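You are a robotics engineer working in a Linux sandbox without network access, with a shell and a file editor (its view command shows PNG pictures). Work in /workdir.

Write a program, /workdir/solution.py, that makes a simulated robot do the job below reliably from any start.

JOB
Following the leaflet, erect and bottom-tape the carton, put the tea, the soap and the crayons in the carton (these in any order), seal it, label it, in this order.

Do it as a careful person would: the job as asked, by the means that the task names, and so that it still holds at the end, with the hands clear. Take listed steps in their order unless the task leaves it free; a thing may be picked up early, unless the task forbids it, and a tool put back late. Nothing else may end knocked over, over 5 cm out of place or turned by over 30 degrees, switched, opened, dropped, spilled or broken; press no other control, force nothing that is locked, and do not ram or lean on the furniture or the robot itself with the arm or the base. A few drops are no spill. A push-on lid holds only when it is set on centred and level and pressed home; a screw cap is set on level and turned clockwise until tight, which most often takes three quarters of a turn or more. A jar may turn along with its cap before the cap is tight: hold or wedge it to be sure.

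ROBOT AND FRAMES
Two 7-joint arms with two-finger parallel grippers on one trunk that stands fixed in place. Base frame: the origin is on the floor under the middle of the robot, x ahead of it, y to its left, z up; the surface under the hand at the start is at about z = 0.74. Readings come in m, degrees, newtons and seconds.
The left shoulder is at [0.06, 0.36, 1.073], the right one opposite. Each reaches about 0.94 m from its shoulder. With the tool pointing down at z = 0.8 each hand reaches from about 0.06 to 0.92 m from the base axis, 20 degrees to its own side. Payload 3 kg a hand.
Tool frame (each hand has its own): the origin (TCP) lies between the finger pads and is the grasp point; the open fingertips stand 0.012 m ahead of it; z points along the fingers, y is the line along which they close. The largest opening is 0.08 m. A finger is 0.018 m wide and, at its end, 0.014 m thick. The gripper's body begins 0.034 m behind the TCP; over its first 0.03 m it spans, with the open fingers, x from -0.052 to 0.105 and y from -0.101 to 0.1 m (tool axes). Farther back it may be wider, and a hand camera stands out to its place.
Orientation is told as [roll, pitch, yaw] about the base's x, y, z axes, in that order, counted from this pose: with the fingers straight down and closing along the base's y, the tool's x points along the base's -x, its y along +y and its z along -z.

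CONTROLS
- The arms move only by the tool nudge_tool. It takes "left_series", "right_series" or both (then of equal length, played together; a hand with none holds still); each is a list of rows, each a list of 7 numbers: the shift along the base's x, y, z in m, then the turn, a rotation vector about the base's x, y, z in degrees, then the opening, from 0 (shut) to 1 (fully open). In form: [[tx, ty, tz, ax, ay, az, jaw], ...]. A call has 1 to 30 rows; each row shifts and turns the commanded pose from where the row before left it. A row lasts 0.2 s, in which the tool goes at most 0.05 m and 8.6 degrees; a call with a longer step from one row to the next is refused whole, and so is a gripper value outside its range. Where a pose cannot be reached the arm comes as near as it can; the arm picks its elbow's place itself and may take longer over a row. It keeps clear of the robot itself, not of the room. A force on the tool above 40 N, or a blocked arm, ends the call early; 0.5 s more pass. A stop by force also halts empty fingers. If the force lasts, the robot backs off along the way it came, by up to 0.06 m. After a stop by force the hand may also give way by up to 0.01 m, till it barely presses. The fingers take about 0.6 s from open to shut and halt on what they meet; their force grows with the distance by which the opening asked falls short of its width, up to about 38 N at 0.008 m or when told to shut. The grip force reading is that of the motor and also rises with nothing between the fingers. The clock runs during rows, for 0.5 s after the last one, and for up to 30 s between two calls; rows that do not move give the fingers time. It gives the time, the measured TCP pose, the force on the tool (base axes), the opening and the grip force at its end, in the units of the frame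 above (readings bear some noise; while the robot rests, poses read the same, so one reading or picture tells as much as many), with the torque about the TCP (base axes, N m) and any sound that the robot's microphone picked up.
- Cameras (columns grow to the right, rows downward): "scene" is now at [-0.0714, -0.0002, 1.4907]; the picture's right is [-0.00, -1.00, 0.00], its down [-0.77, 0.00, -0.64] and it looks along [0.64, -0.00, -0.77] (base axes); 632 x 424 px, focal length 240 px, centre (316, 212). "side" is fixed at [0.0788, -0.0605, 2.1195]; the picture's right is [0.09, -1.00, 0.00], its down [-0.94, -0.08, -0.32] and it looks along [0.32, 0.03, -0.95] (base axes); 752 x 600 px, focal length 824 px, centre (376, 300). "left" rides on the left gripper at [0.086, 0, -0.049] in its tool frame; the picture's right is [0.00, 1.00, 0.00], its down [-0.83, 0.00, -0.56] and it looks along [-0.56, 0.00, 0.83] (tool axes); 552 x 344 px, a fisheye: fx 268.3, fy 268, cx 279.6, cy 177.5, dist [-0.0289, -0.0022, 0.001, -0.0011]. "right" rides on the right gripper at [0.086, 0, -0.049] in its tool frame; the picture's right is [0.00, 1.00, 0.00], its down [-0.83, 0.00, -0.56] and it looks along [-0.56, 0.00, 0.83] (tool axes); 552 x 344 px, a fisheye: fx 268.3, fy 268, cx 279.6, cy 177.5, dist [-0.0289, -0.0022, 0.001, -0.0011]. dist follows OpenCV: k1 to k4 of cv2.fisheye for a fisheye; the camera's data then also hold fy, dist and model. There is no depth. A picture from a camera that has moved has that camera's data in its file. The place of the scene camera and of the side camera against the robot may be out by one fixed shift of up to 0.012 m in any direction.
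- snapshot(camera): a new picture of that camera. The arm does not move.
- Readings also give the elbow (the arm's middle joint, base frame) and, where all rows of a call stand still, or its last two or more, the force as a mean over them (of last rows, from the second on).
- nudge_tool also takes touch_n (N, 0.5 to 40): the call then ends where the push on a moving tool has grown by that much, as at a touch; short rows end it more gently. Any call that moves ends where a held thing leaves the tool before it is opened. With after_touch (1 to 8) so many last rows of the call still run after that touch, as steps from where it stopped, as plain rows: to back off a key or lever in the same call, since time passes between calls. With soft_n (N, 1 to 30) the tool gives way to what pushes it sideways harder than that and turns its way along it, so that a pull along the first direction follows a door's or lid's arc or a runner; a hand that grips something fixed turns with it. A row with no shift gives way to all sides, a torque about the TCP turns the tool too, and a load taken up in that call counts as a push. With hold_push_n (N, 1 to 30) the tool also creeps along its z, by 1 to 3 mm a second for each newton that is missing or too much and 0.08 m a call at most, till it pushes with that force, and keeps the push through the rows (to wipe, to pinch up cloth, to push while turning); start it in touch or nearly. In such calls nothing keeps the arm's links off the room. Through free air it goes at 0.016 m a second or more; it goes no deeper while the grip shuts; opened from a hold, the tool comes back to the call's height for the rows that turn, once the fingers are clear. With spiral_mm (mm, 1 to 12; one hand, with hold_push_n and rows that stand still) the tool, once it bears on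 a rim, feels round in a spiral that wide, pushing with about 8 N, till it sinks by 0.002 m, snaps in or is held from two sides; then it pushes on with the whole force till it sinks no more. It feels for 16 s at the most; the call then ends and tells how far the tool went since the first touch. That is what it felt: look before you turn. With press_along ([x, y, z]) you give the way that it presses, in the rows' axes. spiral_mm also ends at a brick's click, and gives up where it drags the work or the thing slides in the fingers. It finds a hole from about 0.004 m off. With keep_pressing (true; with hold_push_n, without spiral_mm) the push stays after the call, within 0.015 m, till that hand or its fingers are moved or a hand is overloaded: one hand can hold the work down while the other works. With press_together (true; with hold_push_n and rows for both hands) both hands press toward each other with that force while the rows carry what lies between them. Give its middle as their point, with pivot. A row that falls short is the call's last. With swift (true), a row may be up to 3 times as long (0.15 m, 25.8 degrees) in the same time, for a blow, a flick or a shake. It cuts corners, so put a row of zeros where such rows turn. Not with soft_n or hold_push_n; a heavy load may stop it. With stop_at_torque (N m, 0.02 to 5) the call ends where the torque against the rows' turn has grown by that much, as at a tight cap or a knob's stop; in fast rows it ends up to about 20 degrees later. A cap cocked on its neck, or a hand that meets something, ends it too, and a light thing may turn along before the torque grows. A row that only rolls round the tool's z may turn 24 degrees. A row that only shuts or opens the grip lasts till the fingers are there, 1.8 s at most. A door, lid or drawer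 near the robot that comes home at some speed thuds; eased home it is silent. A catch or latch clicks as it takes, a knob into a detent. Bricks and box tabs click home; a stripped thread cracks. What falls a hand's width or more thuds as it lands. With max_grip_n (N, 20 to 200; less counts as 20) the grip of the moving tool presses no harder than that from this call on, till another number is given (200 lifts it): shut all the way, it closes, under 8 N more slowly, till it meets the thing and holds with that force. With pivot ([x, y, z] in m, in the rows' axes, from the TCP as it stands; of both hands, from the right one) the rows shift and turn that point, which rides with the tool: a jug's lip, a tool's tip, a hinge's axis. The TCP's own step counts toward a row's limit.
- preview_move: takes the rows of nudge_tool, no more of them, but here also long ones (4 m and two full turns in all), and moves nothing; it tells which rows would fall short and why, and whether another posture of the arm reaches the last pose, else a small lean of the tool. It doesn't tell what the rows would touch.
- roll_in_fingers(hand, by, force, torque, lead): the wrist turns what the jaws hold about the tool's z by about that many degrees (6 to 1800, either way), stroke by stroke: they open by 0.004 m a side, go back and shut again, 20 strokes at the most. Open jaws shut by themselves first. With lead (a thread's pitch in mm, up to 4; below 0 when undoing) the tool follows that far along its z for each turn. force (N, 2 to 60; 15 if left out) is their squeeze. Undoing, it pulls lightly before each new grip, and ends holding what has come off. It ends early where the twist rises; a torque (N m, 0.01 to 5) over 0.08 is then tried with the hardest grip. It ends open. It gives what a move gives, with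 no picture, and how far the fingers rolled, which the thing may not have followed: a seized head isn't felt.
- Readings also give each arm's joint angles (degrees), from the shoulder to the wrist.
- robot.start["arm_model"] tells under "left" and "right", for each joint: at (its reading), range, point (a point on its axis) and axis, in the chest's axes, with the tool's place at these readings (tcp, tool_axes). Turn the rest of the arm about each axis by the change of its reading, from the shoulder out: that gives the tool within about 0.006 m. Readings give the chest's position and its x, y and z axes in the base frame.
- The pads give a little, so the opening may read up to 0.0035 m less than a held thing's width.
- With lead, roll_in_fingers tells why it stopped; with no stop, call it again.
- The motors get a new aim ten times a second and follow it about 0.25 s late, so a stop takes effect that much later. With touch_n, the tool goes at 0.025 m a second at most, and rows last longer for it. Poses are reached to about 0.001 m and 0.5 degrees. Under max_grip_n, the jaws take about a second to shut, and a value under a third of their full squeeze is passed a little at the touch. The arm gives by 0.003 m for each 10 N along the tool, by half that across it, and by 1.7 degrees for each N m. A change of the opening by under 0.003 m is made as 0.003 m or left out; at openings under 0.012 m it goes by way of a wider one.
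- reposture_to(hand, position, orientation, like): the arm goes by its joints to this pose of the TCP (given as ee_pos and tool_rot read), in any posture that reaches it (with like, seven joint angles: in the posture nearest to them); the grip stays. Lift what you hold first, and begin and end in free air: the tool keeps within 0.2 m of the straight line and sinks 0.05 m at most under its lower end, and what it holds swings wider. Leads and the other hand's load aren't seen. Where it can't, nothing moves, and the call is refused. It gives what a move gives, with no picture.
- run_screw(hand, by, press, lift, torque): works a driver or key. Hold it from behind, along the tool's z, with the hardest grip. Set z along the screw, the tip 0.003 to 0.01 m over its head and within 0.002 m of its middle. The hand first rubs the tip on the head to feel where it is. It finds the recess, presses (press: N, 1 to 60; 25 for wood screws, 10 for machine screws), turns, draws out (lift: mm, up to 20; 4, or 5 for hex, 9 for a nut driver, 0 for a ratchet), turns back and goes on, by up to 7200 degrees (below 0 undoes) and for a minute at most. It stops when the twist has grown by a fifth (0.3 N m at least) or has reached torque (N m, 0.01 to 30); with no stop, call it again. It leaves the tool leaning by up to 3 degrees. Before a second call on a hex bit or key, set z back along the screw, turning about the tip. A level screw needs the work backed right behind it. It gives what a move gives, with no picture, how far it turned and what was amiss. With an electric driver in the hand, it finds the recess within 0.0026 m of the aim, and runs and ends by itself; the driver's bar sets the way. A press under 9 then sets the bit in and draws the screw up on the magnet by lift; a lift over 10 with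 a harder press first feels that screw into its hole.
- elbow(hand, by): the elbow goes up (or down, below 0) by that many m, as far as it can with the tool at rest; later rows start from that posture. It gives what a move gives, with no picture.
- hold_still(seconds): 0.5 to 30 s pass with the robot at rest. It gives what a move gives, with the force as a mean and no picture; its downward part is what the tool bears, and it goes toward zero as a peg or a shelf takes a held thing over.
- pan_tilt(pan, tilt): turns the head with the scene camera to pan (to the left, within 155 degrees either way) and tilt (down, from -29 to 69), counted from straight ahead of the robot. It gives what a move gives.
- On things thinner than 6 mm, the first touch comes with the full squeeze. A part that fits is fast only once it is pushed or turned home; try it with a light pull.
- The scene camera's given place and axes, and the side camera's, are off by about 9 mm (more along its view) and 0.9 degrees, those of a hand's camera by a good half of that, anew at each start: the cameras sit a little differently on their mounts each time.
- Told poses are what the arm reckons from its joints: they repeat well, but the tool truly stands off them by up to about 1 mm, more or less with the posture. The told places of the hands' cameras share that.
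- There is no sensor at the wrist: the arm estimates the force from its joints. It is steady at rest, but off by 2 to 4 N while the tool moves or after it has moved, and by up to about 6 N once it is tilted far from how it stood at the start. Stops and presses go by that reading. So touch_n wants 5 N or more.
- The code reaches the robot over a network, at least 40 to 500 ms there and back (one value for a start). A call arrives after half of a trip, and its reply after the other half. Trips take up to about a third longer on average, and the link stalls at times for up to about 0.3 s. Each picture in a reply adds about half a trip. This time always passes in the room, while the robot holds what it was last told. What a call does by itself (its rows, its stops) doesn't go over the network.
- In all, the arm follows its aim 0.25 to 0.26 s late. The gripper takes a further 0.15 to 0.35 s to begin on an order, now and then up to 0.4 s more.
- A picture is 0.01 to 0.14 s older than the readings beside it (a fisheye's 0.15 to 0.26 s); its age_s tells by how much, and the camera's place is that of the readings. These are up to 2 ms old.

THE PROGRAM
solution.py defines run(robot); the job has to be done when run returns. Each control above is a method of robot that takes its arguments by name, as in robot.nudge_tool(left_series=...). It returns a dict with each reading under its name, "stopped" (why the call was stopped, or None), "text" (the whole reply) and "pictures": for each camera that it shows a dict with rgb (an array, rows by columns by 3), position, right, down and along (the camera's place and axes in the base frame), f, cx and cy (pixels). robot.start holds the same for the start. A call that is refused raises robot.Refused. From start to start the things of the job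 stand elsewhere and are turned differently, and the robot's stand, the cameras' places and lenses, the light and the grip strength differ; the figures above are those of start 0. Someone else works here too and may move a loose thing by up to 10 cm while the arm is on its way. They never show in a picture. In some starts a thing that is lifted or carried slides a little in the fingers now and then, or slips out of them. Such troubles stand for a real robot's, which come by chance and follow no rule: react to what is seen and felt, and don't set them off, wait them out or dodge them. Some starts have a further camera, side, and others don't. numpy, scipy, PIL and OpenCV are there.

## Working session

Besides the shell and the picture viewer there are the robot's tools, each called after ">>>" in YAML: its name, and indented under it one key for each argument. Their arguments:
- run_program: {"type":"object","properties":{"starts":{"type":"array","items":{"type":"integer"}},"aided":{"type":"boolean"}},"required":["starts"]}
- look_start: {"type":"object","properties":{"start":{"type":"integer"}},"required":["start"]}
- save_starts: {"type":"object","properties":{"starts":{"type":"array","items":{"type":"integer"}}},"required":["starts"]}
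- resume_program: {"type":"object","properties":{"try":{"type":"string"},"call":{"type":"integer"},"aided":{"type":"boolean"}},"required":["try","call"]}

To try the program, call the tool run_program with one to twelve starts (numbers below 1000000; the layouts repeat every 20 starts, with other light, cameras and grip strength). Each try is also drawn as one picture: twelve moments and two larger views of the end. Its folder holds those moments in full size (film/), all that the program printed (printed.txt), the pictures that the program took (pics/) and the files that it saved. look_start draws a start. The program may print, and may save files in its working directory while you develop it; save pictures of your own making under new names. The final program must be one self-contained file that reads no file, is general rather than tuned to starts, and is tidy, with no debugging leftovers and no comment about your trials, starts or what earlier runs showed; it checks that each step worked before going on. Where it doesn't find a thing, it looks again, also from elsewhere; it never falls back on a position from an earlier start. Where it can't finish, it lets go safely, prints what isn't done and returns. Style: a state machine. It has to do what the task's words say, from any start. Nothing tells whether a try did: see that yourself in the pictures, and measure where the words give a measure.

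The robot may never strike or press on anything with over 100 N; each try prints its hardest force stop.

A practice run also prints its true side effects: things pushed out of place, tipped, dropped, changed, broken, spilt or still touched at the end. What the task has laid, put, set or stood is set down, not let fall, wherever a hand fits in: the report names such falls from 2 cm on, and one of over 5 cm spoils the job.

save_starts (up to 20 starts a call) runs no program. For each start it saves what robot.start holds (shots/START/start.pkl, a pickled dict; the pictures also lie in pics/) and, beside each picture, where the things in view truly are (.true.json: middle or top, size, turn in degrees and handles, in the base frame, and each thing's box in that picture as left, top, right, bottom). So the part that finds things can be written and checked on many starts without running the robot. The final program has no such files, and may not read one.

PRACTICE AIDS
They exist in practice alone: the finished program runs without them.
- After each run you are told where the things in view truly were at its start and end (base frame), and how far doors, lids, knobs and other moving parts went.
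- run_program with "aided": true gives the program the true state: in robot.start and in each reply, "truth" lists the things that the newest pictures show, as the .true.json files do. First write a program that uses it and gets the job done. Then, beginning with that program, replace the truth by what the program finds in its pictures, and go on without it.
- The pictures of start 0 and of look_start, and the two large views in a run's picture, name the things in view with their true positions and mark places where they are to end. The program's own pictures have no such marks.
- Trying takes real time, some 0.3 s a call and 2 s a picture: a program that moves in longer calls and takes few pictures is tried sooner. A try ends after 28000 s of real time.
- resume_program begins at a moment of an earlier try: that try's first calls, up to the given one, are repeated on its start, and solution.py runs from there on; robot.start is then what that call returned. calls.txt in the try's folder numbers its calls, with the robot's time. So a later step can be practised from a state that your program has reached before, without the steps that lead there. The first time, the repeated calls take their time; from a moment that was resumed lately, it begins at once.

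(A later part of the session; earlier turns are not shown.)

>>> run_program:
  starts: [124,125,126,127,128,129,130,131,132,133,134,135]

```text
start 124: the program ran to its end; ended at 1452 s after 729 calls; force stops 0; side effects: none; picture: runs/099_start124/film.png
truly, at the start (base frame, m): carton middle [0.558, 0.39, 0.742], turned 0.0 degrees; tea middle [0.534, 0.15, 0.77], turned 125.0 degrees; carton inside top [0.559, 0.345, 0.813], turned 0.0 degrees; soap middle [0.57, 0.039, 0.757], turned -109.0 degrees; crayons middle [0.454, -0.15, 0.754], turned 48.0 degrees; return waybill middle [0.602, -0.144, 0.815], turned -65.0 degrees; label feeder middle [0.626, -0.132, 0.777], turned -65.0 degrees; carton left top flap middle [0.528, 0.472, 0.748], turned to 0.0 degrees (shut 90.0, open 0.0); carton front top flap middle [0.558, 0.476, 0.742], turned to 0.0 degrees (shut 90.0, open 0.0); carton left wall middle [0.528, 0.389, 0.748], turned to 2.0 degrees (shut 90.0, open 0.0); carton left bottom flap middle [0.529, 0.307, 0.748], turned to 0.0 degrees (shut 90.0, open 0.0); red tape gun middle [0.648, 0.632, 0.769], turned 2.0 degrees; carton back top flap middle [0.698, 0.477, 0.751], turned to 0.0 degrees (shut 90.0, open 0.0); carton front bottom flap middle [0.559, 0.303, 0.742], turned to 0.0 degrees (shut 90.0, open 0.0); carton back wall middle [0.698, 0.391, 0.751], turned to 178.0 degrees (shut 90.0, open 0.0); carton back bottom flap middle [0.699, 0.304, 0.751], turned to 0.0 degrees (shut 90.0, open 0.0)
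truly, at the end (base frame, m): carton middle [0.519, 0.121, 0.792], turned -10.0 degrees; tea middle [0.458, 0.06, 0.777], turned -100.0 degrees; carton inside top [0.507, 0.05, 0.748], turned -10.0 degrees; soap middle [0.547, 0.045, 0.764], turned -100.0 degrees; crayons middle [0.55, 0.045, 0.795], turned -99.0 degrees; return waybill middle [0.512, 0.083, 0.845], turned 81.0 degrees
truly, parts that move: carton left top flap turns from 90 (shut) to 0 (open) degrees: 0 at the start, -0.9 to 109.1 on the way, 89.9 at the end; carton front top flap turns from 90 (shut) to 0 (open) degrees: 0 at the start, -117 to 91.1 on the way, 90.2 at the end; carton left wall turns from 90 (shut) to 0 (open) degrees: 2 at the start, 2 to 135 on the way, 88.2 at the end; carton left bottom flap turns from 90 (shut) to 0 (open) degrees: 0 at the start, 0 to 112 on the way, 89.7 at the end; carton back top flap turns from 90 (shut) to 0 (open) degrees: 0 at the start, -115.2 to 90.3 on the way, 90.2 at the end; carton front bottom flap turns from 90 (shut) to 0 (open) degrees: 0 at the start, -78.2 to 91 on the way, 90 at the end; carton back wall turns from 90 (shut) to 0 (open) degrees: 178 at the start, 45 to 178 on the way, 91.7 at the end; carton back bottom flap turns from 90 (shut) to 0 (open) degrees: 0 at the start, -80.2 to 90.4 on the way, 90 at the end
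stand_up: the bottom flap is not between the fingers
take_gun: stopped in row 5 (left hand): the held thing left the tool; the commanded pose is now the measured one
The carton is packed, sealed and labelled.

start 125: the program ran to its end; ended at 1162 s after 603 calls; force stops 0; side effects: none; picture: runs/099_start125/film.png
truly, at the start (base frame, m): tea middle [0.694, -0.08, 0.77], turned 84.0 degrees; carton inside top [0.527, 0.257, 0.813], turned -108.0 degrees; soap middle [0.446, -0.202, 0.757], turned -64.0 degrees; crayons middle [0.468, -0.385, 0.754], turned -136.0 degrees; return waybill middle [0.615, -0.24, 0.815], turned -90.0 degrees; carton left bottom flap middle [0.5, 0.298, 0.748], turned to 0.0 degrees (shut 90.0, open 0.0); carton front bottom flap middle [0.487, 0.27, 0.742], turned to 0.0 degrees (shut 90.0, open 0.0); carton left wall middle [0.579, 0.272, 0.748], turned to 2.0 degrees (shut 90.0, open 0.0); carton back bottom flap middle [0.443, 0.138, 0.751], turned to 0.0 degrees (shut 90.0, open 0.0); label feeder middle [0.641, -0.24, 0.777], turned -90.0 degrees; carton back wall middle [0.525, 0.11, 0.751], turned to 178.0 degrees (shut 90.0, open 0.0); carton right bottom flap middle [0.437, 0.108, 0.744], turned to -0.0 degrees (shut 90.0, open 0.0); carton left top flap middle [0.657, 0.246, 0.748], turned to 0.0 degrees (shut 90.0, open 0.0); red tape gun middle [0.584, 0.454, 0.769], turned 10.0 degrees; carton front top flap middle [0.651, 0.216, 0.742], turned to 0.0 degrees (shut 90.0, open 0.0); carton right wall middle [0.515, 0.082, 0.744], turned to 2.0 degrees (shut 90.0, open 0.0)
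truly, at the end (base frame, m): carton middle [0.512, 0.111, 0.792], turned -4.0 degrees; tea middle [0.46, 0.045, 0.777], turned -94.0 degrees; carton inside top [0.507, 0.04, 0.748], turned -4.0 degrees; soap middle [0.552, 0.04, 0.764], turned -93.0 degrees; crayons middle [0.553, 0.038, 0.795], turned 85.0 degrees; return waybill middle [0.51, 0.075, 0.845], turned 86.0 degrees; red tape gun middle [0.584, 0.461, 0.769], turned 10.0 degrees; label feeder middle [0.641, -0.24, 0.777], turned -90.0 degrees
truly, parts that move: carton left bottom flap turns from 90 (shut) to 0 (open) degrees: 0 at the start, 0 to 110.6 on the way, 89.7 at the end; carton front bottom flap turns from 90 (shut) to 0 (open) degrees: 0 at the start, -77.7 to 90.9 on the way, 90 at the end; carton left wall turns from 90 (shut) to 0 (open) degrees: 2 at the start, 2 to 135 on the way, 87.2 at the end; carton back bottom flap turns from 90 (shut) to 0 (open) degrees: 0 at the start, -80 to 90.3 on the way, 90 at the end; carton back wall turns from 90 (shut) to 0 (open) degrees: 178 at the start, 45 to 178 on the way, 92.8 at the end; carton right bottom flap turns from 90 (shut) to 0 (open) degrees: -0 at the start, -0 to 107 on the way, 89.8 at the end; carton left top flap turns from 90 (shut) to 0 (open) degrees: 0 at the start, -1.4 to 109.2 on the way, 89.9 at the end; carton front top flap turns from 90 (shut) to 0 (open) degrees: 0 at the start, -115.9 to 90.9 on the way, 90.2 at the end
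The carton is packed, sealed and labelled.

start 126: the program ran to its end; ended at 946 s after 516 calls; force stops 0; side effects: none; picture: runs/099_start126/film.png
truly, at the start (base frame, m): tea middle [0.306, -0.112, 0.77], turned 101.0 degrees; carton inside top [0.393, 0.232, 0.813], turned -111.0 degrees; soap middle [0.299, -0.223, 0.757], turned -1.0 degrees; crayons middle [0.378, -0.338, 0.754], turned 12.0 degrees; return waybill middle [0.505, -0.139, 0.815], turned -93.0 degrees; label feeder middle [0.532, -0.14, 0.777], turned -93.0 degrees; carton left wall middle [0.446, 0.244, 0.748], turned to 2.0 degrees (shut 90.0, open 0.0); red tape gun middle [0.458, 0.442, 0.769], turned -1.0 degrees; carton left bottom flap middle [0.369, 0.274, 0.748], turned to 0.0 degrees (shut 90.0, open 0.0); carton left top flap middle [0.522, 0.214, 0.748], turned to 0.0 degrees (shut 90.0, open 0.0); carton front bottom flap middle [0.354, 0.247, 0.742], turned to 0.0 degrees (shut 90.0, open 0.0); carton front top flap middle [0.515, 0.184, 0.742], turned to 0.0 degrees (shut 90.0, open 0.0); leaflet middle [0.787, 0.084, 0.873], turned -93.0 degrees; carton back wall middle [0.384, 0.085, 0.751], turned to 178.0 degrees (shut 90.0, open 0.0); carton back bottom flap middle [0.303, 0.117, 0.751], turned to 0.0 degrees (shut 90.0, open 0.0); carton back top flap middle [0.464, 0.054, 0.751], turned to 0.0 degrees (shut 90.0, open 0.0)
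truly, at the end (base frame, m): carton middle [0.46, 0.2, 0.792], turned -20.0 degrees; tea middle [0.39, 0.152, 0.777], turned -110.0 degrees; carton inside top [0.436, 0.133, 0.748], turned -20.0 degrees; soap middle [0.254, -0.256, 0.757], turned -7.0 degrees; crayons middle [0.378, -0.338, 0.754], turned 12.0 degrees; return waybill middle [0.505, -0.139, 0.815], turned -93.0 degrees; red tape gun middle [0.458, 0.442, 0.769], turned -1.0 degrees; label feeder middle [0.532, -0.14, 0.777], turned -93.0 degrees
truly, parts that move: carton left wall turns from 90 (shut) to 0 (open) degrees: 2 at the start, 2 to 135 on the way, 87.2 at the end; carton left bottom flap turns from 90 (shut) to 0 (open) degrees: 0 at the start, 0 to 113.7 on the way, 89.8 at the end; carton left top flap turns from 90 (shut) to 0 (open) degrees: 0 at the start, -0.7 to 0 on the way, -0.6 at the end; carton front bottom flap turns from 90 (shut) to 0 (open) degrees: 0 at the start, -78.6 to 91 on the way, 90.2 at the end; carton front top flap turns from 90 (shut) to 0 (open) degrees: 0 at the start, -118 to 2.6 on the way, -68.2 at the end; carton back wall turns from 90 (shut) to 0 (open) degrees: 178 at the start, 45 to 178 on the way, 92.8 at the end; carton back bottom flap turns from 90 (shut) to 0 (open) degrees: 0 at the start, -80.7 to 90.5 on the way, 90.1 at the end; carton back top flap turns from 90 (shut) to 0 (open) degrees: 0 at the start, -116.2 to 4.8 on the way, -67.1 at the end
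pack: there is nothing under the right hand
pack: the right hand cannot reach its pose
pack: the right hand cannot reach its pose
pack: the right hand cannot reach its pose
pack: the right hand cannot reach its pose
pack: the right hand cannot reach its pose
pack: the right hand cannot reach its pose
pack: the right hand cannot reach its pose
Not done: pack the soap, pack the crayons, tape the top, label the carton

start 127: the program ran to its end; ended at 1193 s after 569 calls; force stops 0; side effects: none; picture: runs/099_start127/film.png
truly, at the start (base frame, m): tea middle [0.468, -0.125, 0.77], turned -87.0 degrees; carton inside top [0.463, 0.163, 0.813], turned -104.0 degrees; soap middle [0.399, -0.213, 0.757], turned -78.0 degrees; crayons middle [0.409, -0.336, 0.754], turned 113.0 degrees; return waybill middle [0.566, -0.345, 0.815], turned -71.0 degrees; carton left wall middle [0.513, 0.181, 0.748], turned to 2.0 degrees (shut 90.0, open 0.0); red tape gun middle [0.567, 0.357, 0.769], turned 6.0 degrees; carton left bottom flap middle [0.433, 0.201, 0.748], turned to 0.0 degrees (shut 90.0, open 0.0); carton left top flap middle [0.593, 0.162, 0.748], turned to 0.0 degrees (shut 90.0, open 0.0); carton front bottom flap middle [0.422, 0.173, 0.742], turned to 0.0 degrees (shut 90.0, open 0.0); carton front top flap middle [0.59, 0.131, 0.742], turned to 0.0 degrees (shut 90.0, open 0.0); label feeder middle [0.591, -0.336, 0.777], turned -71.0 degrees; carton back wall middle [0.472, 0.016, 0.751], turned to 178.0 degrees (shut 90.0, open 0.0); carton back bottom flap middle [0.389, 0.037, 0.751], turned to 0.0 degrees (shut 90.0, open 0.0); carton back top flap middle [0.556, -0.004, 0.751], turned to 0.0 degrees (shut 90.0, open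 0.0); carton right wall middle [0.465, -0.013, 0.744], turned to 2.0 degrees (shut 90.0, open 0.0)
truly, at the end (base frame, m): carton middle [0.459, 0.022, 0.792], turned 1.0 degrees; tea middle [0.411, -0.049, 0.777], turned 90.0 degrees; carton inside top [0.46, -0.05, 0.748], turned 1.0 degrees; soap middle [0.503, -0.047, 0.764], turned -89.0 degrees; crayons middle [0.505, -0.047, 0.795], turned 91.0 degrees; return waybill middle [0.46, -0.018, 0.845], turned 91.0 degrees; carton back top flap middle [0.466, -0.086, 0.843], turned to 90.2 degrees (shut 90.0, open 0.0); label feeder middle [0.591, -0.336, 0.777], turned -71.0 degrees; carton back wall middle [0.467, -0.122, 0.792], turned to 92.2 degrees (shut 90.0, open 0.0); carton left top flap middle [0.397, -0.05, 0.839], turned to 89.9 degrees (shut 90.0, open 0.0); carton right top flap middle [0.529, -0.05, 0.839], turned to 89.9 degrees (shut 90.0, open 0.0); carton front top flap middle [0.46, -0.014, 0.843], turned to 90.2 degrees (shut 90.0, open 0.0)
truly, parts that move: carton left wall turns from 90 (shut) to 0 (open) degrees: 2 at the start, 2 to 135 on the way, 87.8 at the end; carton left bottom flap turns from 90 (shut) to 0 (open) degrees: 0 at the start, 0 to 109.1 on the way, 89.7 at the end; carton left top flap turns from 90 (shut) to 0 (open) degrees: 0 at the start, -1.2 to 109.7 on the way, 89.9 at the end; carton front bottom flap turns from 90 (shut) to 0 (open) degrees: 0 at the start, -79.7 to 91 on the way, 90 at the end; carton front top flap turns from 90 (shut) to 0 (open) degrees: 0 at the start, -116.4 to 91 on the way, 90.2 at the end; carton back wall turns from 90 (shut) to 0 (open) degrees: 178 at the start, 45 to 178 on the way, 92.2 at the end; carton back bottom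 flap turns from 90 (shut) to 0 (open) degrees: 0 at the start, -79.6 to 90.3 on the way, 90 at the end; carton back top flap turns from 90 (shut) to 0 (open) degrees: 0 at the start, -115.9 to 90.3 on the way, 90.2 at the end
The carton is packed, sealed and labelled.

start 128: the program ran to its end; ended at 1175 s after 593 calls; force stops 0; side effects: none; picture: runs/099_start128/film.png
truly, at the start (base frame, m): carton middle [0.484, 0.354, 0.742], turned -3.0 degrees; tea middle [0.412, -0.183, 0.77], turned 117.0 degrees; carton inside top [0.482, 0.309, 0.813], turned -3.0 degrees; soap middle [0.493, 0.098, 0.757], turned -126.0 degrees; crayons middle [0.385, 0.07, 0.754], turned 18.0 degrees; return waybill middle [0.538, -0.064, 0.815], turned -108.0 degrees; label feeder middle [0.563, -0.072, 0.777], turned -108.0 degrees; carton left top flap middle [0.458, 0.438, 0.748], turned to 0.0 degrees (shut 90.0, open 0.0); carton left wall middle [0.454, 0.355, 0.748], turned to 2.0 degrees (shut 90.0, open 0.0); carton front top flap middle [0.488, 0.44, 0.742], turned to 0.0 degrees (shut 90.0, open 0.0); carton left bottom flap middle [0.45, 0.273, 0.748], turned to 0.0 degrees (shut 90.0, open 0.0); carton front bottom flap middle [0.48, 0.268, 0.742], turned to 0.0 degrees (shut 90.0, open 0.0); carton back top flap middle [0.628, 0.433, 0.751], turned to 0.0 degrees (shut 90.0, open 0.0); carton back wall middle [0.624, 0.347, 0.751], turned to 178.0 degrees (shut 90.0, open 0.0); red tape gun middle [0.569, 0.573, 0.769], turned 10.0 degrees; carton back bottom flap middle [0.62, 0.261, 0.751], turned to 0.0 degrees (shut 90.0, open 0.0)
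truly, at the end (base frame, m): carton middle [0.474, 0.28, 0.792], turned -13.0 degrees; tea middle [0.409, 0.224, 0.777], turned -104.0 degrees; carton inside top [0.457, 0.21, 0.748], turned -13.0 degrees; soap middle [0.499, 0.203, 0.764], turned -103.0 degrees; crayons middle [0.502, 0.202, 0.795], turned -103.0 degrees; return waybill middle [0.465, 0.244, 0.845], turned 77.0 degrees; red tape gun middle [0.57, 0.579, 0.769], turned 9.0 degrees
truly, parts that move: carton left top flap turns from 90 (shut) to 0 (open) degrees: 0 at the start, -1.3 to 110.3 on the way, 89.9 at the end; carton left wall turns from 90 (shut) to 0 (open) degrees: 2 at the start, 2 to 135 on the way, 87.3 at the end; carton front top flap turns from 90 (shut) to 0 (open) degrees: 0 at the start, -116.3 to 90.9 on the way, 90.2 at the end; carton left bottom flap turns from 90 (shut) to 0 (open) degrees: 0 at the start, 0 to 111.1 on the way, 89.7 at the end; carton front bottom flap turns from 90 (shut) to 0 (open) degrees: 0 at the start, -78.1 to 90.9 on the way, 90 at the end; carton back top flap turns from 90 (shut) to 0 (open) degrees: 0 at the start, -116 to 90.3 on the way, 90.2 at the end; carton back wall turns from 90 (shut) to 0 (open) degrees: 178 at the start, 45 to 178 on the way, 92.7 at the end; carton back bottom flap turns from 90 (shut) to 0 (open) degrees: 0 at the start, -80.5 to 90.6 on the way, 90 at the end
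The carton is packed, sealed and labelled.

start 129: the program ran to its end; ended at 1266 s after 591 calls; force stops 0; side effects: none; picture: runs/099_start129/film.png
truly, at the start (base frame, m): tea middle [0.517, -0.103, 0.77], turned -28.0 degrees; carton inside top [0.524, 0.219, 0.813], turned -79.0 degrees; soap middle [0.39, -0.129, 0.757], turned -82.0 degrees; crayons middle [0.483, -0.244, 0.754], turned 70.0 degrees; return waybill middle [0.655, -0.103, 0.815], turned -81.0 degrees; carton left top flap middle [0.643, 0.272, 0.748], turned to 0.0 degrees (shut 90.0, open 0.0); carton left wall middle [0.562, 0.257, 0.748], turned to 2.0 degrees (shut 90.0, open 0.0); carton front top flap middle [0.652, 0.244, 0.742], turned to 0.0 degrees (shut 90.0, open 0.0); label feeder middle [0.681, -0.099, 0.777], turned -81.0 degrees; carton left bottom flap middle [0.481, 0.241, 0.748], turned to 0.0 degrees (shut 90.0, open 0.0); carton front bottom flap middle [0.483, 0.211, 0.742], turned to 0.0 degrees (shut 90.0, open 0.0); carton back top flap middle [0.679, 0.106, 0.751], turned to 0.0 degrees (shut 90.0, open 0.0); carton back wall middle [0.594, 0.09, 0.751], turned to 178.0 degrees (shut 90.0, open 0.0); red tape gun middle [0.567, 0.502, 0.769], turned 23.0 degrees; carton right top flap middle [0.681, 0.076, 0.744], turned to -0.0 degrees (shut 90.0, open 0.0); carton right wall middle [0.6, 0.06, 0.744], turned to 2.0 degrees (shut 90.0, open 0.0)
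truly, at the end (base frame, m): carton middle [0.475, 0.21, 0.792], turned -14.0 degrees; tea middle [0.409, 0.153, 0.777], turned 76.0 degrees; carton inside top [0.458, 0.14, 0.748], turned -14.0 degrees; soap middle [0.499, 0.131, 0.764], turned -104.0 degrees; crayons middle [0.501, 0.13, 0.795], turned 76.0 degrees; return waybill middle [0.464, 0.173, 0.845], turned 77.0 degrees; red tape gun middle [0.568, 0.509, 0.769], turned 21.0 degrees
truly, parts that move: carton left top flap turns from 90 (shut) to 0 (open) degrees: 0 at the start, -0.8 to 109.3 on the way, 89.9 at the end; carton left wall turns from 90 (shut) to 0 (open) degrees: 2 at the start, 2 to 135 on the way, 87.7 at the end; carton front top flap turns from 90 (shut) to 0 (open) degrees: 0 at the start, -117.1 to 90.9 on the way, 90.2 at the end; carton left bottom flap turns from 90 (shut) to 0 (open) degrees: 0 at the start, 0 to 109.6 on the way, 89.7 at the end; carton front bottom flap turns from 90 (shut) to 0 (open) degrees: 0 at the start, -79.1 to 90.9 on the way, 90 at the end; carton back top flap turns from 90 (shut) to 0 (open) degrees: 0 at the start, -116.6 to 90.3 on the way, 90.2 at the end; carton back wall turns from 90 (shut) to 0 (open) degrees: 178 at the start, 45 to 178 on the way, 92.3 at the end; carton right top flap turns from 90 (shut) to 0 (open) degrees: -0 at the start, -0 to 107.7 on the way, 89.9 at the end
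The carton is packed, sealed and labelled.

start 130: the program ran to its end; ended at 1209 s after 585 calls; force stops 0; side effects: none; picture: runs/099_start130/film.png
truly, at the start (base frame, m): tea middle [0.734, -0.096, 0.77], turned 19.0 degrees; carton inside top [0.594, 0.245, 0.813], turned -88.0 degrees; soap middle [0.515, -0.2, 0.757], turned -90.0 degrees; crayons middle [0.497, -0.355, 0.754], turned -38.0 degrees; return waybill middle [0.665, -0.24, 0.815], turned -90.0 degrees; label feeder middle [0.691, -0.24, 0.777], turned -90.0 degrees; carton left bottom flap middle [0.555, 0.274, 0.748], turned to 0.0 degrees (shut 90.0, open 0.0); carton left wall middle [0.638, 0.277, 0.748], turned to 2.0 degrees (shut 90.0, open 0.0); carton front bottom flap middle [0.552, 0.244, 0.742], turned to 0.0 degrees (shut 90.0, open 0.0); carton left top flap middle [0.72, 0.28, 0.748], turned to 0.0 degrees (shut 90.0, open 0.0); carton front top flap middle [0.725, 0.25, 0.742], turned to 0.0 degrees (shut 90.0, open 0.0); carton back bottom flap middle [0.557, 0.104, 0.751], turned to 0.0 degrees (shut 90.0, open 0.0); carton back wall middle [0.644, 0.107, 0.751], turned to 178.0 degrees (shut 90.0, open 0.0); red tape gun middle [0.634, 0.454, 0.769], turned 10.0 degrees; carton right bottom flap middle [0.562, 0.074, 0.744], turned to -0.0 degrees (shut 90.0, open 0.0); carton right wall middle [0.645, 0.077, 0.744], turned to 2.0 degrees (shut 90.0, open 0.0)
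truly, at the end (base frame, m): carton middle [0.549, 0.081, 0.792], turned 0.0 degrees; soap middle [0.588, 0.01, 0.764], turned -90.0 degrees; crayons middle [0.593, 0.01, 0.795], turned -90.0 degrees; return waybill middle [0.548, 0.046, 0.845], turned 90.0 degrees; carton back top flap middle [0.554, -0.026, 0.843], turned to 90.2 degrees (shut 90.0, open 0.0)
truly, parts that move: carton left bottom flap turns from 90 (shut) to 0 (open) degrees: 0 at the start, 0 to 114.2 on the way, 89.7 at the end; carton left wall turns from 90 (shut) to 0 (open) degrees: 2 at the start, 2 to 135 on the way, 88 at the end; carton front bottom flap turns from 90 (shut) to 0 (open) degrees: 0 at the start, -79 to 91 on the way, 90 at the end; carton left top flap turns from 90 (shut) to 0 (open) degrees: 0 at the start, -0.8 to 108.9 on the way, 89.9 at the end; carton front top flap turns from 90 (shut) to 0 (open) degrees: 0 at the start, -115.7 to 91 on the way, 90.2 at the end; carton back bottom flap turns from 90 (shut) to 0 (open) degrees: 0 at the start, -79.3 to 90.4 on the way, 90 at the end; carton back wall turns from 90 (shut) to 0 (open) degrees: 178 at the start, 45 to 178 on the way, 92 at the end; carton right bottom flap turns from 90 (shut) to 0 (open) degrees: -0 at the start, -0 to 106.9 on the way, 89.8 at the end
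The carton is packed, sealed and labelled.

start 131: the program ran to its end; ended at 1416 s after 734 calls; force stops 1, the hardest at 40 N; side effects: none; picture: runs/099_start131/film.png
truly, at the start (base frame, m): tea middle [0.57, 0.043, 0.77], turned 74.0 degrees; carton inside top [0.509, 0.436, 0.813], turned -124.0 degrees; soap middle [0.445, -0.042, 0.757], turned -42.0 degrees; crayons middle [0.564, -0.207, 0.754], turned -105.0 degrees; return waybill middle [0.586, -0.089, 0.815], turned -92.0 degrees; carton back bottom flap middle [0.396, 0.344, 0.751], turned to 0.0 degrees (shut 90.0, open 0.0); label feeder middle [0.613, -0.089, 0.777], turned -92.0 degrees; carton right bottom flap middle [0.382, 0.317, 0.744], turned to -0.0 degrees (shut 90.0, open 0.0); carton back wall middle [0.467, 0.295, 0.751], turned to 178.0 degrees (shut 90.0, open 0.0); carton right wall middle [0.45, 0.27, 0.744], turned to 2.0 degrees (shut 90.0, open 0.0); carton front bottom flap middle [0.474, 0.46, 0.742], turned to 0.0 degrees (shut 90.0, open 0.0); carton left bottom flap middle [0.494, 0.482, 0.748], turned to 0.0 degrees (shut 90.0, open 0.0); carton back top flap middle [0.539, 0.247, 0.751], turned to 0.0 degrees (shut 90.0, open 0.0); carton left wall middle [0.563, 0.436, 0.748], turned to 2.0 degrees (shut 90.0, open 0.0); carton right top flap middle [0.519, 0.224, 0.744], turned to -0.0 degrees (shut 90.0, open 0.0); carton front top flap middle [0.617, 0.363, 0.742], turned to 0.0 degrees (shut 90.0, open 0.0)
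truly, at the end (base frame, m): carton middle [0.474, 0.241, 0.792], turned -13.0 degrees; tea middle [0.409, 0.184, 0.777], turned -104.0 degrees; carton inside top [0.457, 0.171, 0.748], turned -13.0 degrees; soap middle [0.499, 0.162, 0.764], turned -104.0 degrees; crayons middle [0.501, 0.162, 0.795], turned 77.0 degrees; return waybill middle [0.464, 0.203, 0.845], turned 76.0 degrees; red tape gun middle [0.606, 0.622, 0.769], turned -3.0 degrees
truly, parts that move: carton back bottom flap turns from 90 (shut) to 0 (open) degrees: 0 at the start, -80.1 to 90.5 on the way, 90 at the end; carton right bottom flap turns from 90 (shut) to 0 (open) degrees: -0 at the start, -0 to 108.4 on the way, 89.8 at the end; carton back wall turns from 90 (shut) to 0 (open) degrees: 178 at the start, 45 to 178 on the way, 92.8 at the end; carton right wall turns from 90 (shut) to 0 (open) degrees: 2 at the start, 2 to 135 on the way, 87.2 at the end; carton front bottom flap turns from 90 (shut) to 0 (open) degrees: 0 at the start, -78.7 to 90.9 on the way, 90 at the end; carton left bottom flap turns from 90 (shut) to 0 (open) degrees: 0 at the start, 0 to 111.2 on the way, 89.7 at the end; carton back top flap turns from 90 (shut) to 0 (open) degrees: 0 at the start, -115.7 to 90.3 on the way, 90.2 at the end; carton left wall turns from 90 (shut) to 0 (open) degrees: 2 at the start, 2 to 135 on the way, 87.2 at the end
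pack: stopped in row 4 (right hand): the force on the tool passed its limit at 40 N (the readings are from after the stop); the commanded pose is now the measured one
The carton is packed, sealed and labelled.

start 132: the program ran to its end; ended at 1617 s after 677 calls; force stops 0; side effects: none; picture: runs/099_start132/film.png
truly, at the start (base frame, m): tea middle [0.657, -0.116, 0.77], turned 36.0 degrees; carton inside top [0.545, 0.2, 0.813], turned -90.0 degrees; soap middle [0.569, -0.256, 0.757], turned 23.0 degrees; crayons middle [0.522, -0.099, 0.754], turned -78.0 degrees; return waybill middle [0.665, -0.24, 0.815], turned -90.0 degrees; carton left wall middle [0.59, 0.23, 0.748], turned to 2.0 degrees (shut 90.0, open 0.0); carton left bottom flap middle [0.508, 0.23, 0.748], turned to 0.0 degrees (shut 90.0, open 0.0); carton front bottom flap middle [0.504, 0.2, 0.742], turned to 0.0 degrees (shut 90.0, open 0.0); carton left top flap middle [0.672, 0.23, 0.748], turned to 0.0 degrees (shut 90.0, open 0.0); carton front top flap middle [0.676, 0.2, 0.742], turned to 0.0 degrees (shut 90.0, open 0.0); label feeder middle [0.691, -0.24, 0.777], turned -90.0 degrees; carton right bottom flap middle [0.508, 0.03, 0.744], turned to -0.0 degrees (shut 90.0, open 0.0); carton back wall middle [0.59, 0.06, 0.751], turned to 178.0 degrees (shut 90.0, open 0.0); carton right wall middle [0.59, 0.03, 0.744], turned to 2.0 degrees (shut 90.0, open 0.0); carton back bottom flap middle [0.504, 0.06, 0.751], turned to 0.0 degrees (shut 90.0, open 0.0); red tape gun middle [0.634, 0.454, 0.769], turned 10.0 degrees
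truly, at the end (base frame, m): carton middle [0.546, 0.091, 0.792], turned 1.0 degrees; tea middle [0.499, 0.02, 0.777], turned 91.0 degrees; carton inside top [0.548, 0.019, 0.748], turned 1.0 degrees; soap middle [0.59, 0.021, 0.764], turned -88.0 degrees; crayons middle [0.593, 0.022, 0.795], turned -88.0 degrees; return waybill middle [0.552, 0.052, 0.845], turned 91.0 degrees
truly, parts that move: carton left wall turns from 90 (shut) to 0 (open) degrees: 2 at the start, 2 to 135 on the way, 87.2 at the end; carton left bottom flap turns from 90 (shut) to 0 (open) degrees: 0 at the start, 0 to 112.4 on the way, 89.7 at the end; carton front bottom flap turns from 90 (shut) to 0 (open) degrees: 0 at the start, -80 to 91 on the way, 90 at the end; carton left top flap turns from 90 (shut) to 0 (open) degrees: 0 at the start, -1.4 to 110.5 on the way, 89.9 at the end; carton front top flap turns from 90 (shut) to 0 (open) degrees: 0 at the start, -116.8 to 90.9 on the way, 90.2 at the end; carton right bottom flap turns from 90 (shut) to 0 (open) degrees: -0 at the start, -0 to 107.8 on the way, 89.7 at the end; carton back wall turns from 90 (shut) to 0 (open) degrees: 178 at the start, 45 to 178 on the way, 92.8 at the end; carton right wall turns from 90 (shut) to 0 (open) degrees: 2 at the start, 2 to 135 on the way, 87.2 at the end
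pack: stopped in row 5 (right hand): the held thing left the tool; the commanded pose is now the measured one
The carton is packed, sealed and labelled.

start 133: the program ran to its end; ended at 1212 s after 591 calls; force stops 0; side effects: none; picture: runs/099_start133/film.png
truly, at the start (base frame, m): carton middle [0.638, 0.242, 0.742], turned 93.0 degrees; tea middle [0.61, 0.072, 0.77], turned -47.0 degrees; carton inside top [0.682, 0.244, 0.813], turned 93.0 degrees; soap middle [0.554, -0.193, 0.757], turned 145.0 degrees; crayons middle [0.536, -0.05, 0.754], turned 23.0 degrees; return waybill middle [0.664, -0.109, 0.815], turned -89.0 degrees; label feeder middle [0.691, -0.108, 0.777], turned -89.0 degrees; carton back wall middle [0.63, 0.381, 0.751], turned to 178.0 degrees (shut 90.0, open 0.0); carton back top flap middle [0.544, 0.376, 0.751], turned to 0.0 degrees (shut 90.0, open 0.0); carton front top flap middle [0.552, 0.237, 0.742], turned to 0.0 degrees (shut 90.0, open 0.0); carton left wall middle [0.64, 0.212, 0.748], turned to 2.0 degrees (shut 90.0, open 0.0); carton back bottom flap middle [0.716, 0.386, 0.751], turned to 0.0 degrees (shut 90.0, open 0.0); carton left top flap middle [0.557, 0.207, 0.748], turned to 0.0 degrees (shut 90.0, open 0.0); carton front bottom flap middle [0.724, 0.247, 0.742], turned to 0.0 degrees (shut 90.0, open 0.0); carton left bottom flap middle [0.722, 0.216, 0.748], turned to 0.0 degrees (shut 90.0, open 0.0); red tape gun middle [0.603, 0.586, 0.769], turned 12.0 degrees
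truly, at the end (base frame, m): carton middle [0.508, 0.211, 0.792], turned -8.0 degrees; tea middle [0.448, 0.148, 0.777], turned 82.0 degrees; carton inside top [0.498, 0.139, 0.748], turned -8.0 degrees; soap middle [0.541, 0.135, 0.764], turned 82.0 degrees; crayons middle [0.542, 0.135, 0.795], turned -98.0 degrees; return waybill middle [0.503, 0.172, 0.845], turned 82.0 degrees; red tape gun middle [0.621, 0.596, 0.769], turned 11.0 degrees
truly, parts that move: carton back wall turns from 90 (shut) to 0 (open) degrees: 178 at the start, 45 to 178 on the way, 92.5 at the end; carton back top flap turns from 90 (shut) to 0 (open) degrees: 0 at the start, -116.4 to 90.3 on the way, 90.2 at the end; carton front top flap turns from 90 (shut) to 0 (open) degrees: 0 at the start, -116.7 to 90.9 on the way, 90.2 at the end; carton left wall turns from 90 (shut) to 0 (open) degrees: 2 at the start, 2 to 135 on the way, 87.5 at the end; carton back bottom flap turns from 90 (shut) to 0 (open) degrees: 0 at the start, -80.7 to 90.3 on the way, 90 at the end; carton left top flap turns from 90 (shut) to 0 (open) degrees: 0 at the start, -0.9 to 111.1 on the way, 89.9 at the end; carton front bottom flap turns from 90 (shut) to 0 (open) degrees: 0 at the start, -79.1 to 90.9 on the way, 90 at the end; carton left bottom flap turns from 90 (shut) to 0 (open) degrees: 0 at the start, 0 to 109.6 on the way, 89.7 at the end
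The carton is packed, sealed and labelled.

start 134: the program ran to its end; ended at 1735 s after 759 calls; force stops 3, the hardest at 40 N; side effects: none; picture: runs/099_start134/film.png
truly, at the start (base frame, m): carton middle [0.456, 0.254, 0.742], turned -6.0 degrees; tea middle [0.515, -0.09, 0.77], turned 55.0 degrees; carton inside top [0.451, 0.209, 0.813], turned -6.0 degrees; soap middle [0.623, -0.059, 0.757], turned 162.0 degrees; crayons middle [0.444, -0.225, 0.754], turned -91.0 degrees; return waybill middle [0.59, -0.257, 0.815], turned -111.0 degrees; label feeder middle [0.615, -0.266, 0.777], turned -111.0 degrees; carton back top flap middle [0.603, 0.326, 0.751], turned to 0.0 degrees (shut 90.0, open 0.0); carton back wall middle [0.595, 0.24, 0.751], turned to 178.0 degrees (shut 90.0, open 0.0); leaflet middle [0.83, 0.009, 0.873], turned -88.0 degrees; carton back bottom flap middle [0.587, 0.154, 0.751], turned to 0.0 degrees (shut 90.0, open 0.0); carton right bottom flap middle [0.617, 0.155, 0.744], turned to -0.0 degrees (shut 90.0, open 0.0); red tape gun middle [0.597, 0.472, 0.769], turned -10.0 degrees; carton front top flap middle [0.464, 0.34, 0.742], turned to 0.0 degrees (shut 90.0, open 0.0); carton left top flap middle [0.434, 0.339, 0.748], turned to 0.0 degrees (shut 90.0, open 0.0); carton left wall middle [0.426, 0.257, 0.748], turned to 2.0 degrees (shut 90.0, open 0.0)
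truly, at the end (base frame, m): carton middle [0.47, 0.12, 0.792], turned -10.0 degrees; tea middle [0.417, 0.059, 0.772], turned -7.0 degrees; carton inside top [0.458, 0.05, 0.748], turned -10.0 degrees; soap middle [0.499, 0.043, 0.764], turned 80.0 degrees; crayons middle [0.506, 0.042, 0.795], turned -99.0 degrees; return waybill middle [0.463, 0.087, 0.845], turned 81.0 degrees; label feeder middle [0.615, -0.266, 0.777], turned -111.0 degrees; red tape gun middle [0.599, 0.477, 0.769], turned -3.0 degrees
truly, parts that move: carton back top flap turns from 90 (shut) to 0 (open) degrees: 0 at the start, -118.1 to 90.3 on the way, 90.1 at the end; carton back wall turns from 90 (shut) to 0 (open) degrees: 178 at the start, 45 to 178 on the way, 92.7 at the end; carton back bottom flap turns from 90 (shut) to 0 (open) degrees: 0 at the start, -80.2 to 90.3 on the way, 90 at the end; carton right bottom flap turns from 90 (shut) to 0 (open) degrees: -0 at the start, -0 to 108.1 on the way, 89.7 at the end; carton front top flap turns from 90 (shut) to 0 (open) degrees: 0 at the start, -115.6 to 90.9 on the way, 90.2 at the end; carton left top flap turns from 90 (shut) to 0 (open) degrees: 0 at the start, -1.3 to 109.8 on the way, 89.9 at the end; carton left wall turns from 90 (shut) to 0 (open) degrees: 2 at the start, 2 to 135 on the way, 87.3 at the end; carton front bottom flap turns from 90 (shut) to 0 (open) degrees: 0 at the start, -78.7 to 91 on the way, 90 at the end
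make_room: someone has moved the tea
pack: stopped (right hand): the held thing left the tool; the commanded pose is now the measured one
pack: stopped in row 4 (right hand): the force on the tool passed its limit at 40 N (the readings are from after the stop); the commanded pose is now the measured one
pack: stopped in row 2 (right hand): the force on the tool passed its limit at 40 N (the readings are from after the stop); the commanded pose is now the measured one
pack: stopped in row 4 (right hand): the force on the tool passed its limit at 40 N (the readings are from after the stop); the commanded pose is now the measured one
The carton is packed, sealed and labelled.

start 135: the program ran to its end; ended at 1285 s after 586 calls; force stops 0; side effects: none; picture: runs/099_start135/film.png
truly, at the start (base frame, m): tea middle [0.499, -0.058, 0.77], turned 86.0 degrees; carton inside top [0.496, 0.282, 0.813], turned -141.0 degrees; soap middle [0.364, -0.069, 0.757], turned -91.0 degrees; crayons middle [0.354, -0.272, 0.754], turned -43.0 degrees; return waybill middle [0.582, -0.202, 0.815], turned -72.0 degrees; label feeder middle [0.608, -0.194, 0.777], turned -72.0 degrees; carton left bottom flap middle [0.496, 0.33, 0.748], turned to 0.0 degrees (shut 90.0, open 0.0); carton front bottom flap middle [0.47, 0.314, 0.742], turned to 0.0 degrees (shut 90.0, open 0.0); carton left wall middle [0.548, 0.266, 0.748], turned to 2.0 degrees (shut 90.0, open 0.0); red tape gun middle [0.497, 0.483, 0.769], turned 12.0 degrees; carton back bottom flap middle [0.361, 0.226, 0.751], turned to 0.0 degrees (shut 90.0, open 0.0); carton right bottom flap middle [0.34, 0.204, 0.744], turned to -0.0 degrees (shut 90.0, open 0.0); carton back wall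 middle [0.416, 0.159, 0.751], turned to 178.0 degrees (shut 90.0, open 0.0); carton right top flap middle [0.444, 0.076, 0.744], turned to -0.0 degrees (shut 90.0, open 0.0); carton back top flap middle [0.47, 0.092, 0.751], turned to 0.0 degrees (shut 90.0, open 0.0); carton left top flap middle [0.6, 0.202, 0.748], turned to 0.0 degrees (shut 90.0, open 0.0)
truly, at the end (base frame, m): carton middle [0.484, 0.07, 0.792], turned -14.0 degrees; tea middle [0.419, 0.015, 0.777], turned -104.0 degrees; carton inside top [0.467, 0.0, 0.748], turned -14.0 degrees; soap middle [0.509, -0.008, 0.764], turned -104.0 degrees; crayons middle [0.51, -0.008, 0.795], turned -104.0 degrees; return waybill middle [0.479, 0.036, 0.845], turned 77.0 degrees; red tape gun middle [0.5, 0.488, 0.769], turned 12.0 degrees; carton back top flap middle [0.464, -0.036, 0.843], turned to 90.2 degrees (shut 90.0, open 0.0); label feeder middle [0.608, -0.194, 0.777], turned -72.0 degrees; carton back wall middle [0.455, -0.071, 0.792], turned to 92.5 degrees (shut 90.0, open 0.0); carton right top flap middle [0.534, -0.018, 0.839], turned to 89.9 degrees (shut 90.0, open 0.0)
truly, parts that move: carton left bottom flap turns from 90 (shut) to 0 (open) degrees: 0 at the start, 0 to 111.1 on the way, 89.7 at the end; carton front bottom flap turns from 90 (shut) to 0 (open) degrees: 0 at the start, -78.7 to 90.9 on the way, 90 at the end; carton left wall turns from 90 (shut) to 0 (open) degrees: 2 at the start, 2 to 135 on the way, 87.5 at the end; carton back bottom flap turns from 90 (shut) to 0 (open) degrees: 0 at the start, -80.2 to 90.3 on the way, 90 at the end; carton right bottom flap turns from 90 (shut) to 0 (open) degrees: -0 at the start, -0 to 108.4 on the way, 89.7 at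 the end; carton back wall turns from 90 (shut) to 0 (open) degrees: 178 at the start, 45 to 178 on the way, 92.5 at the end; carton right top flap turns from 90 (shut) to 0 (open) degrees: -0 at the start, -0.1 to 108.4 on the way, 89.9 at the end; carton back top flap turns from 90 (shut) to 0 (open) degrees: 0 at the start, -116 to 90.3 on the way, 90.2 at the end
The carton is packed, sealed and labelled.
```

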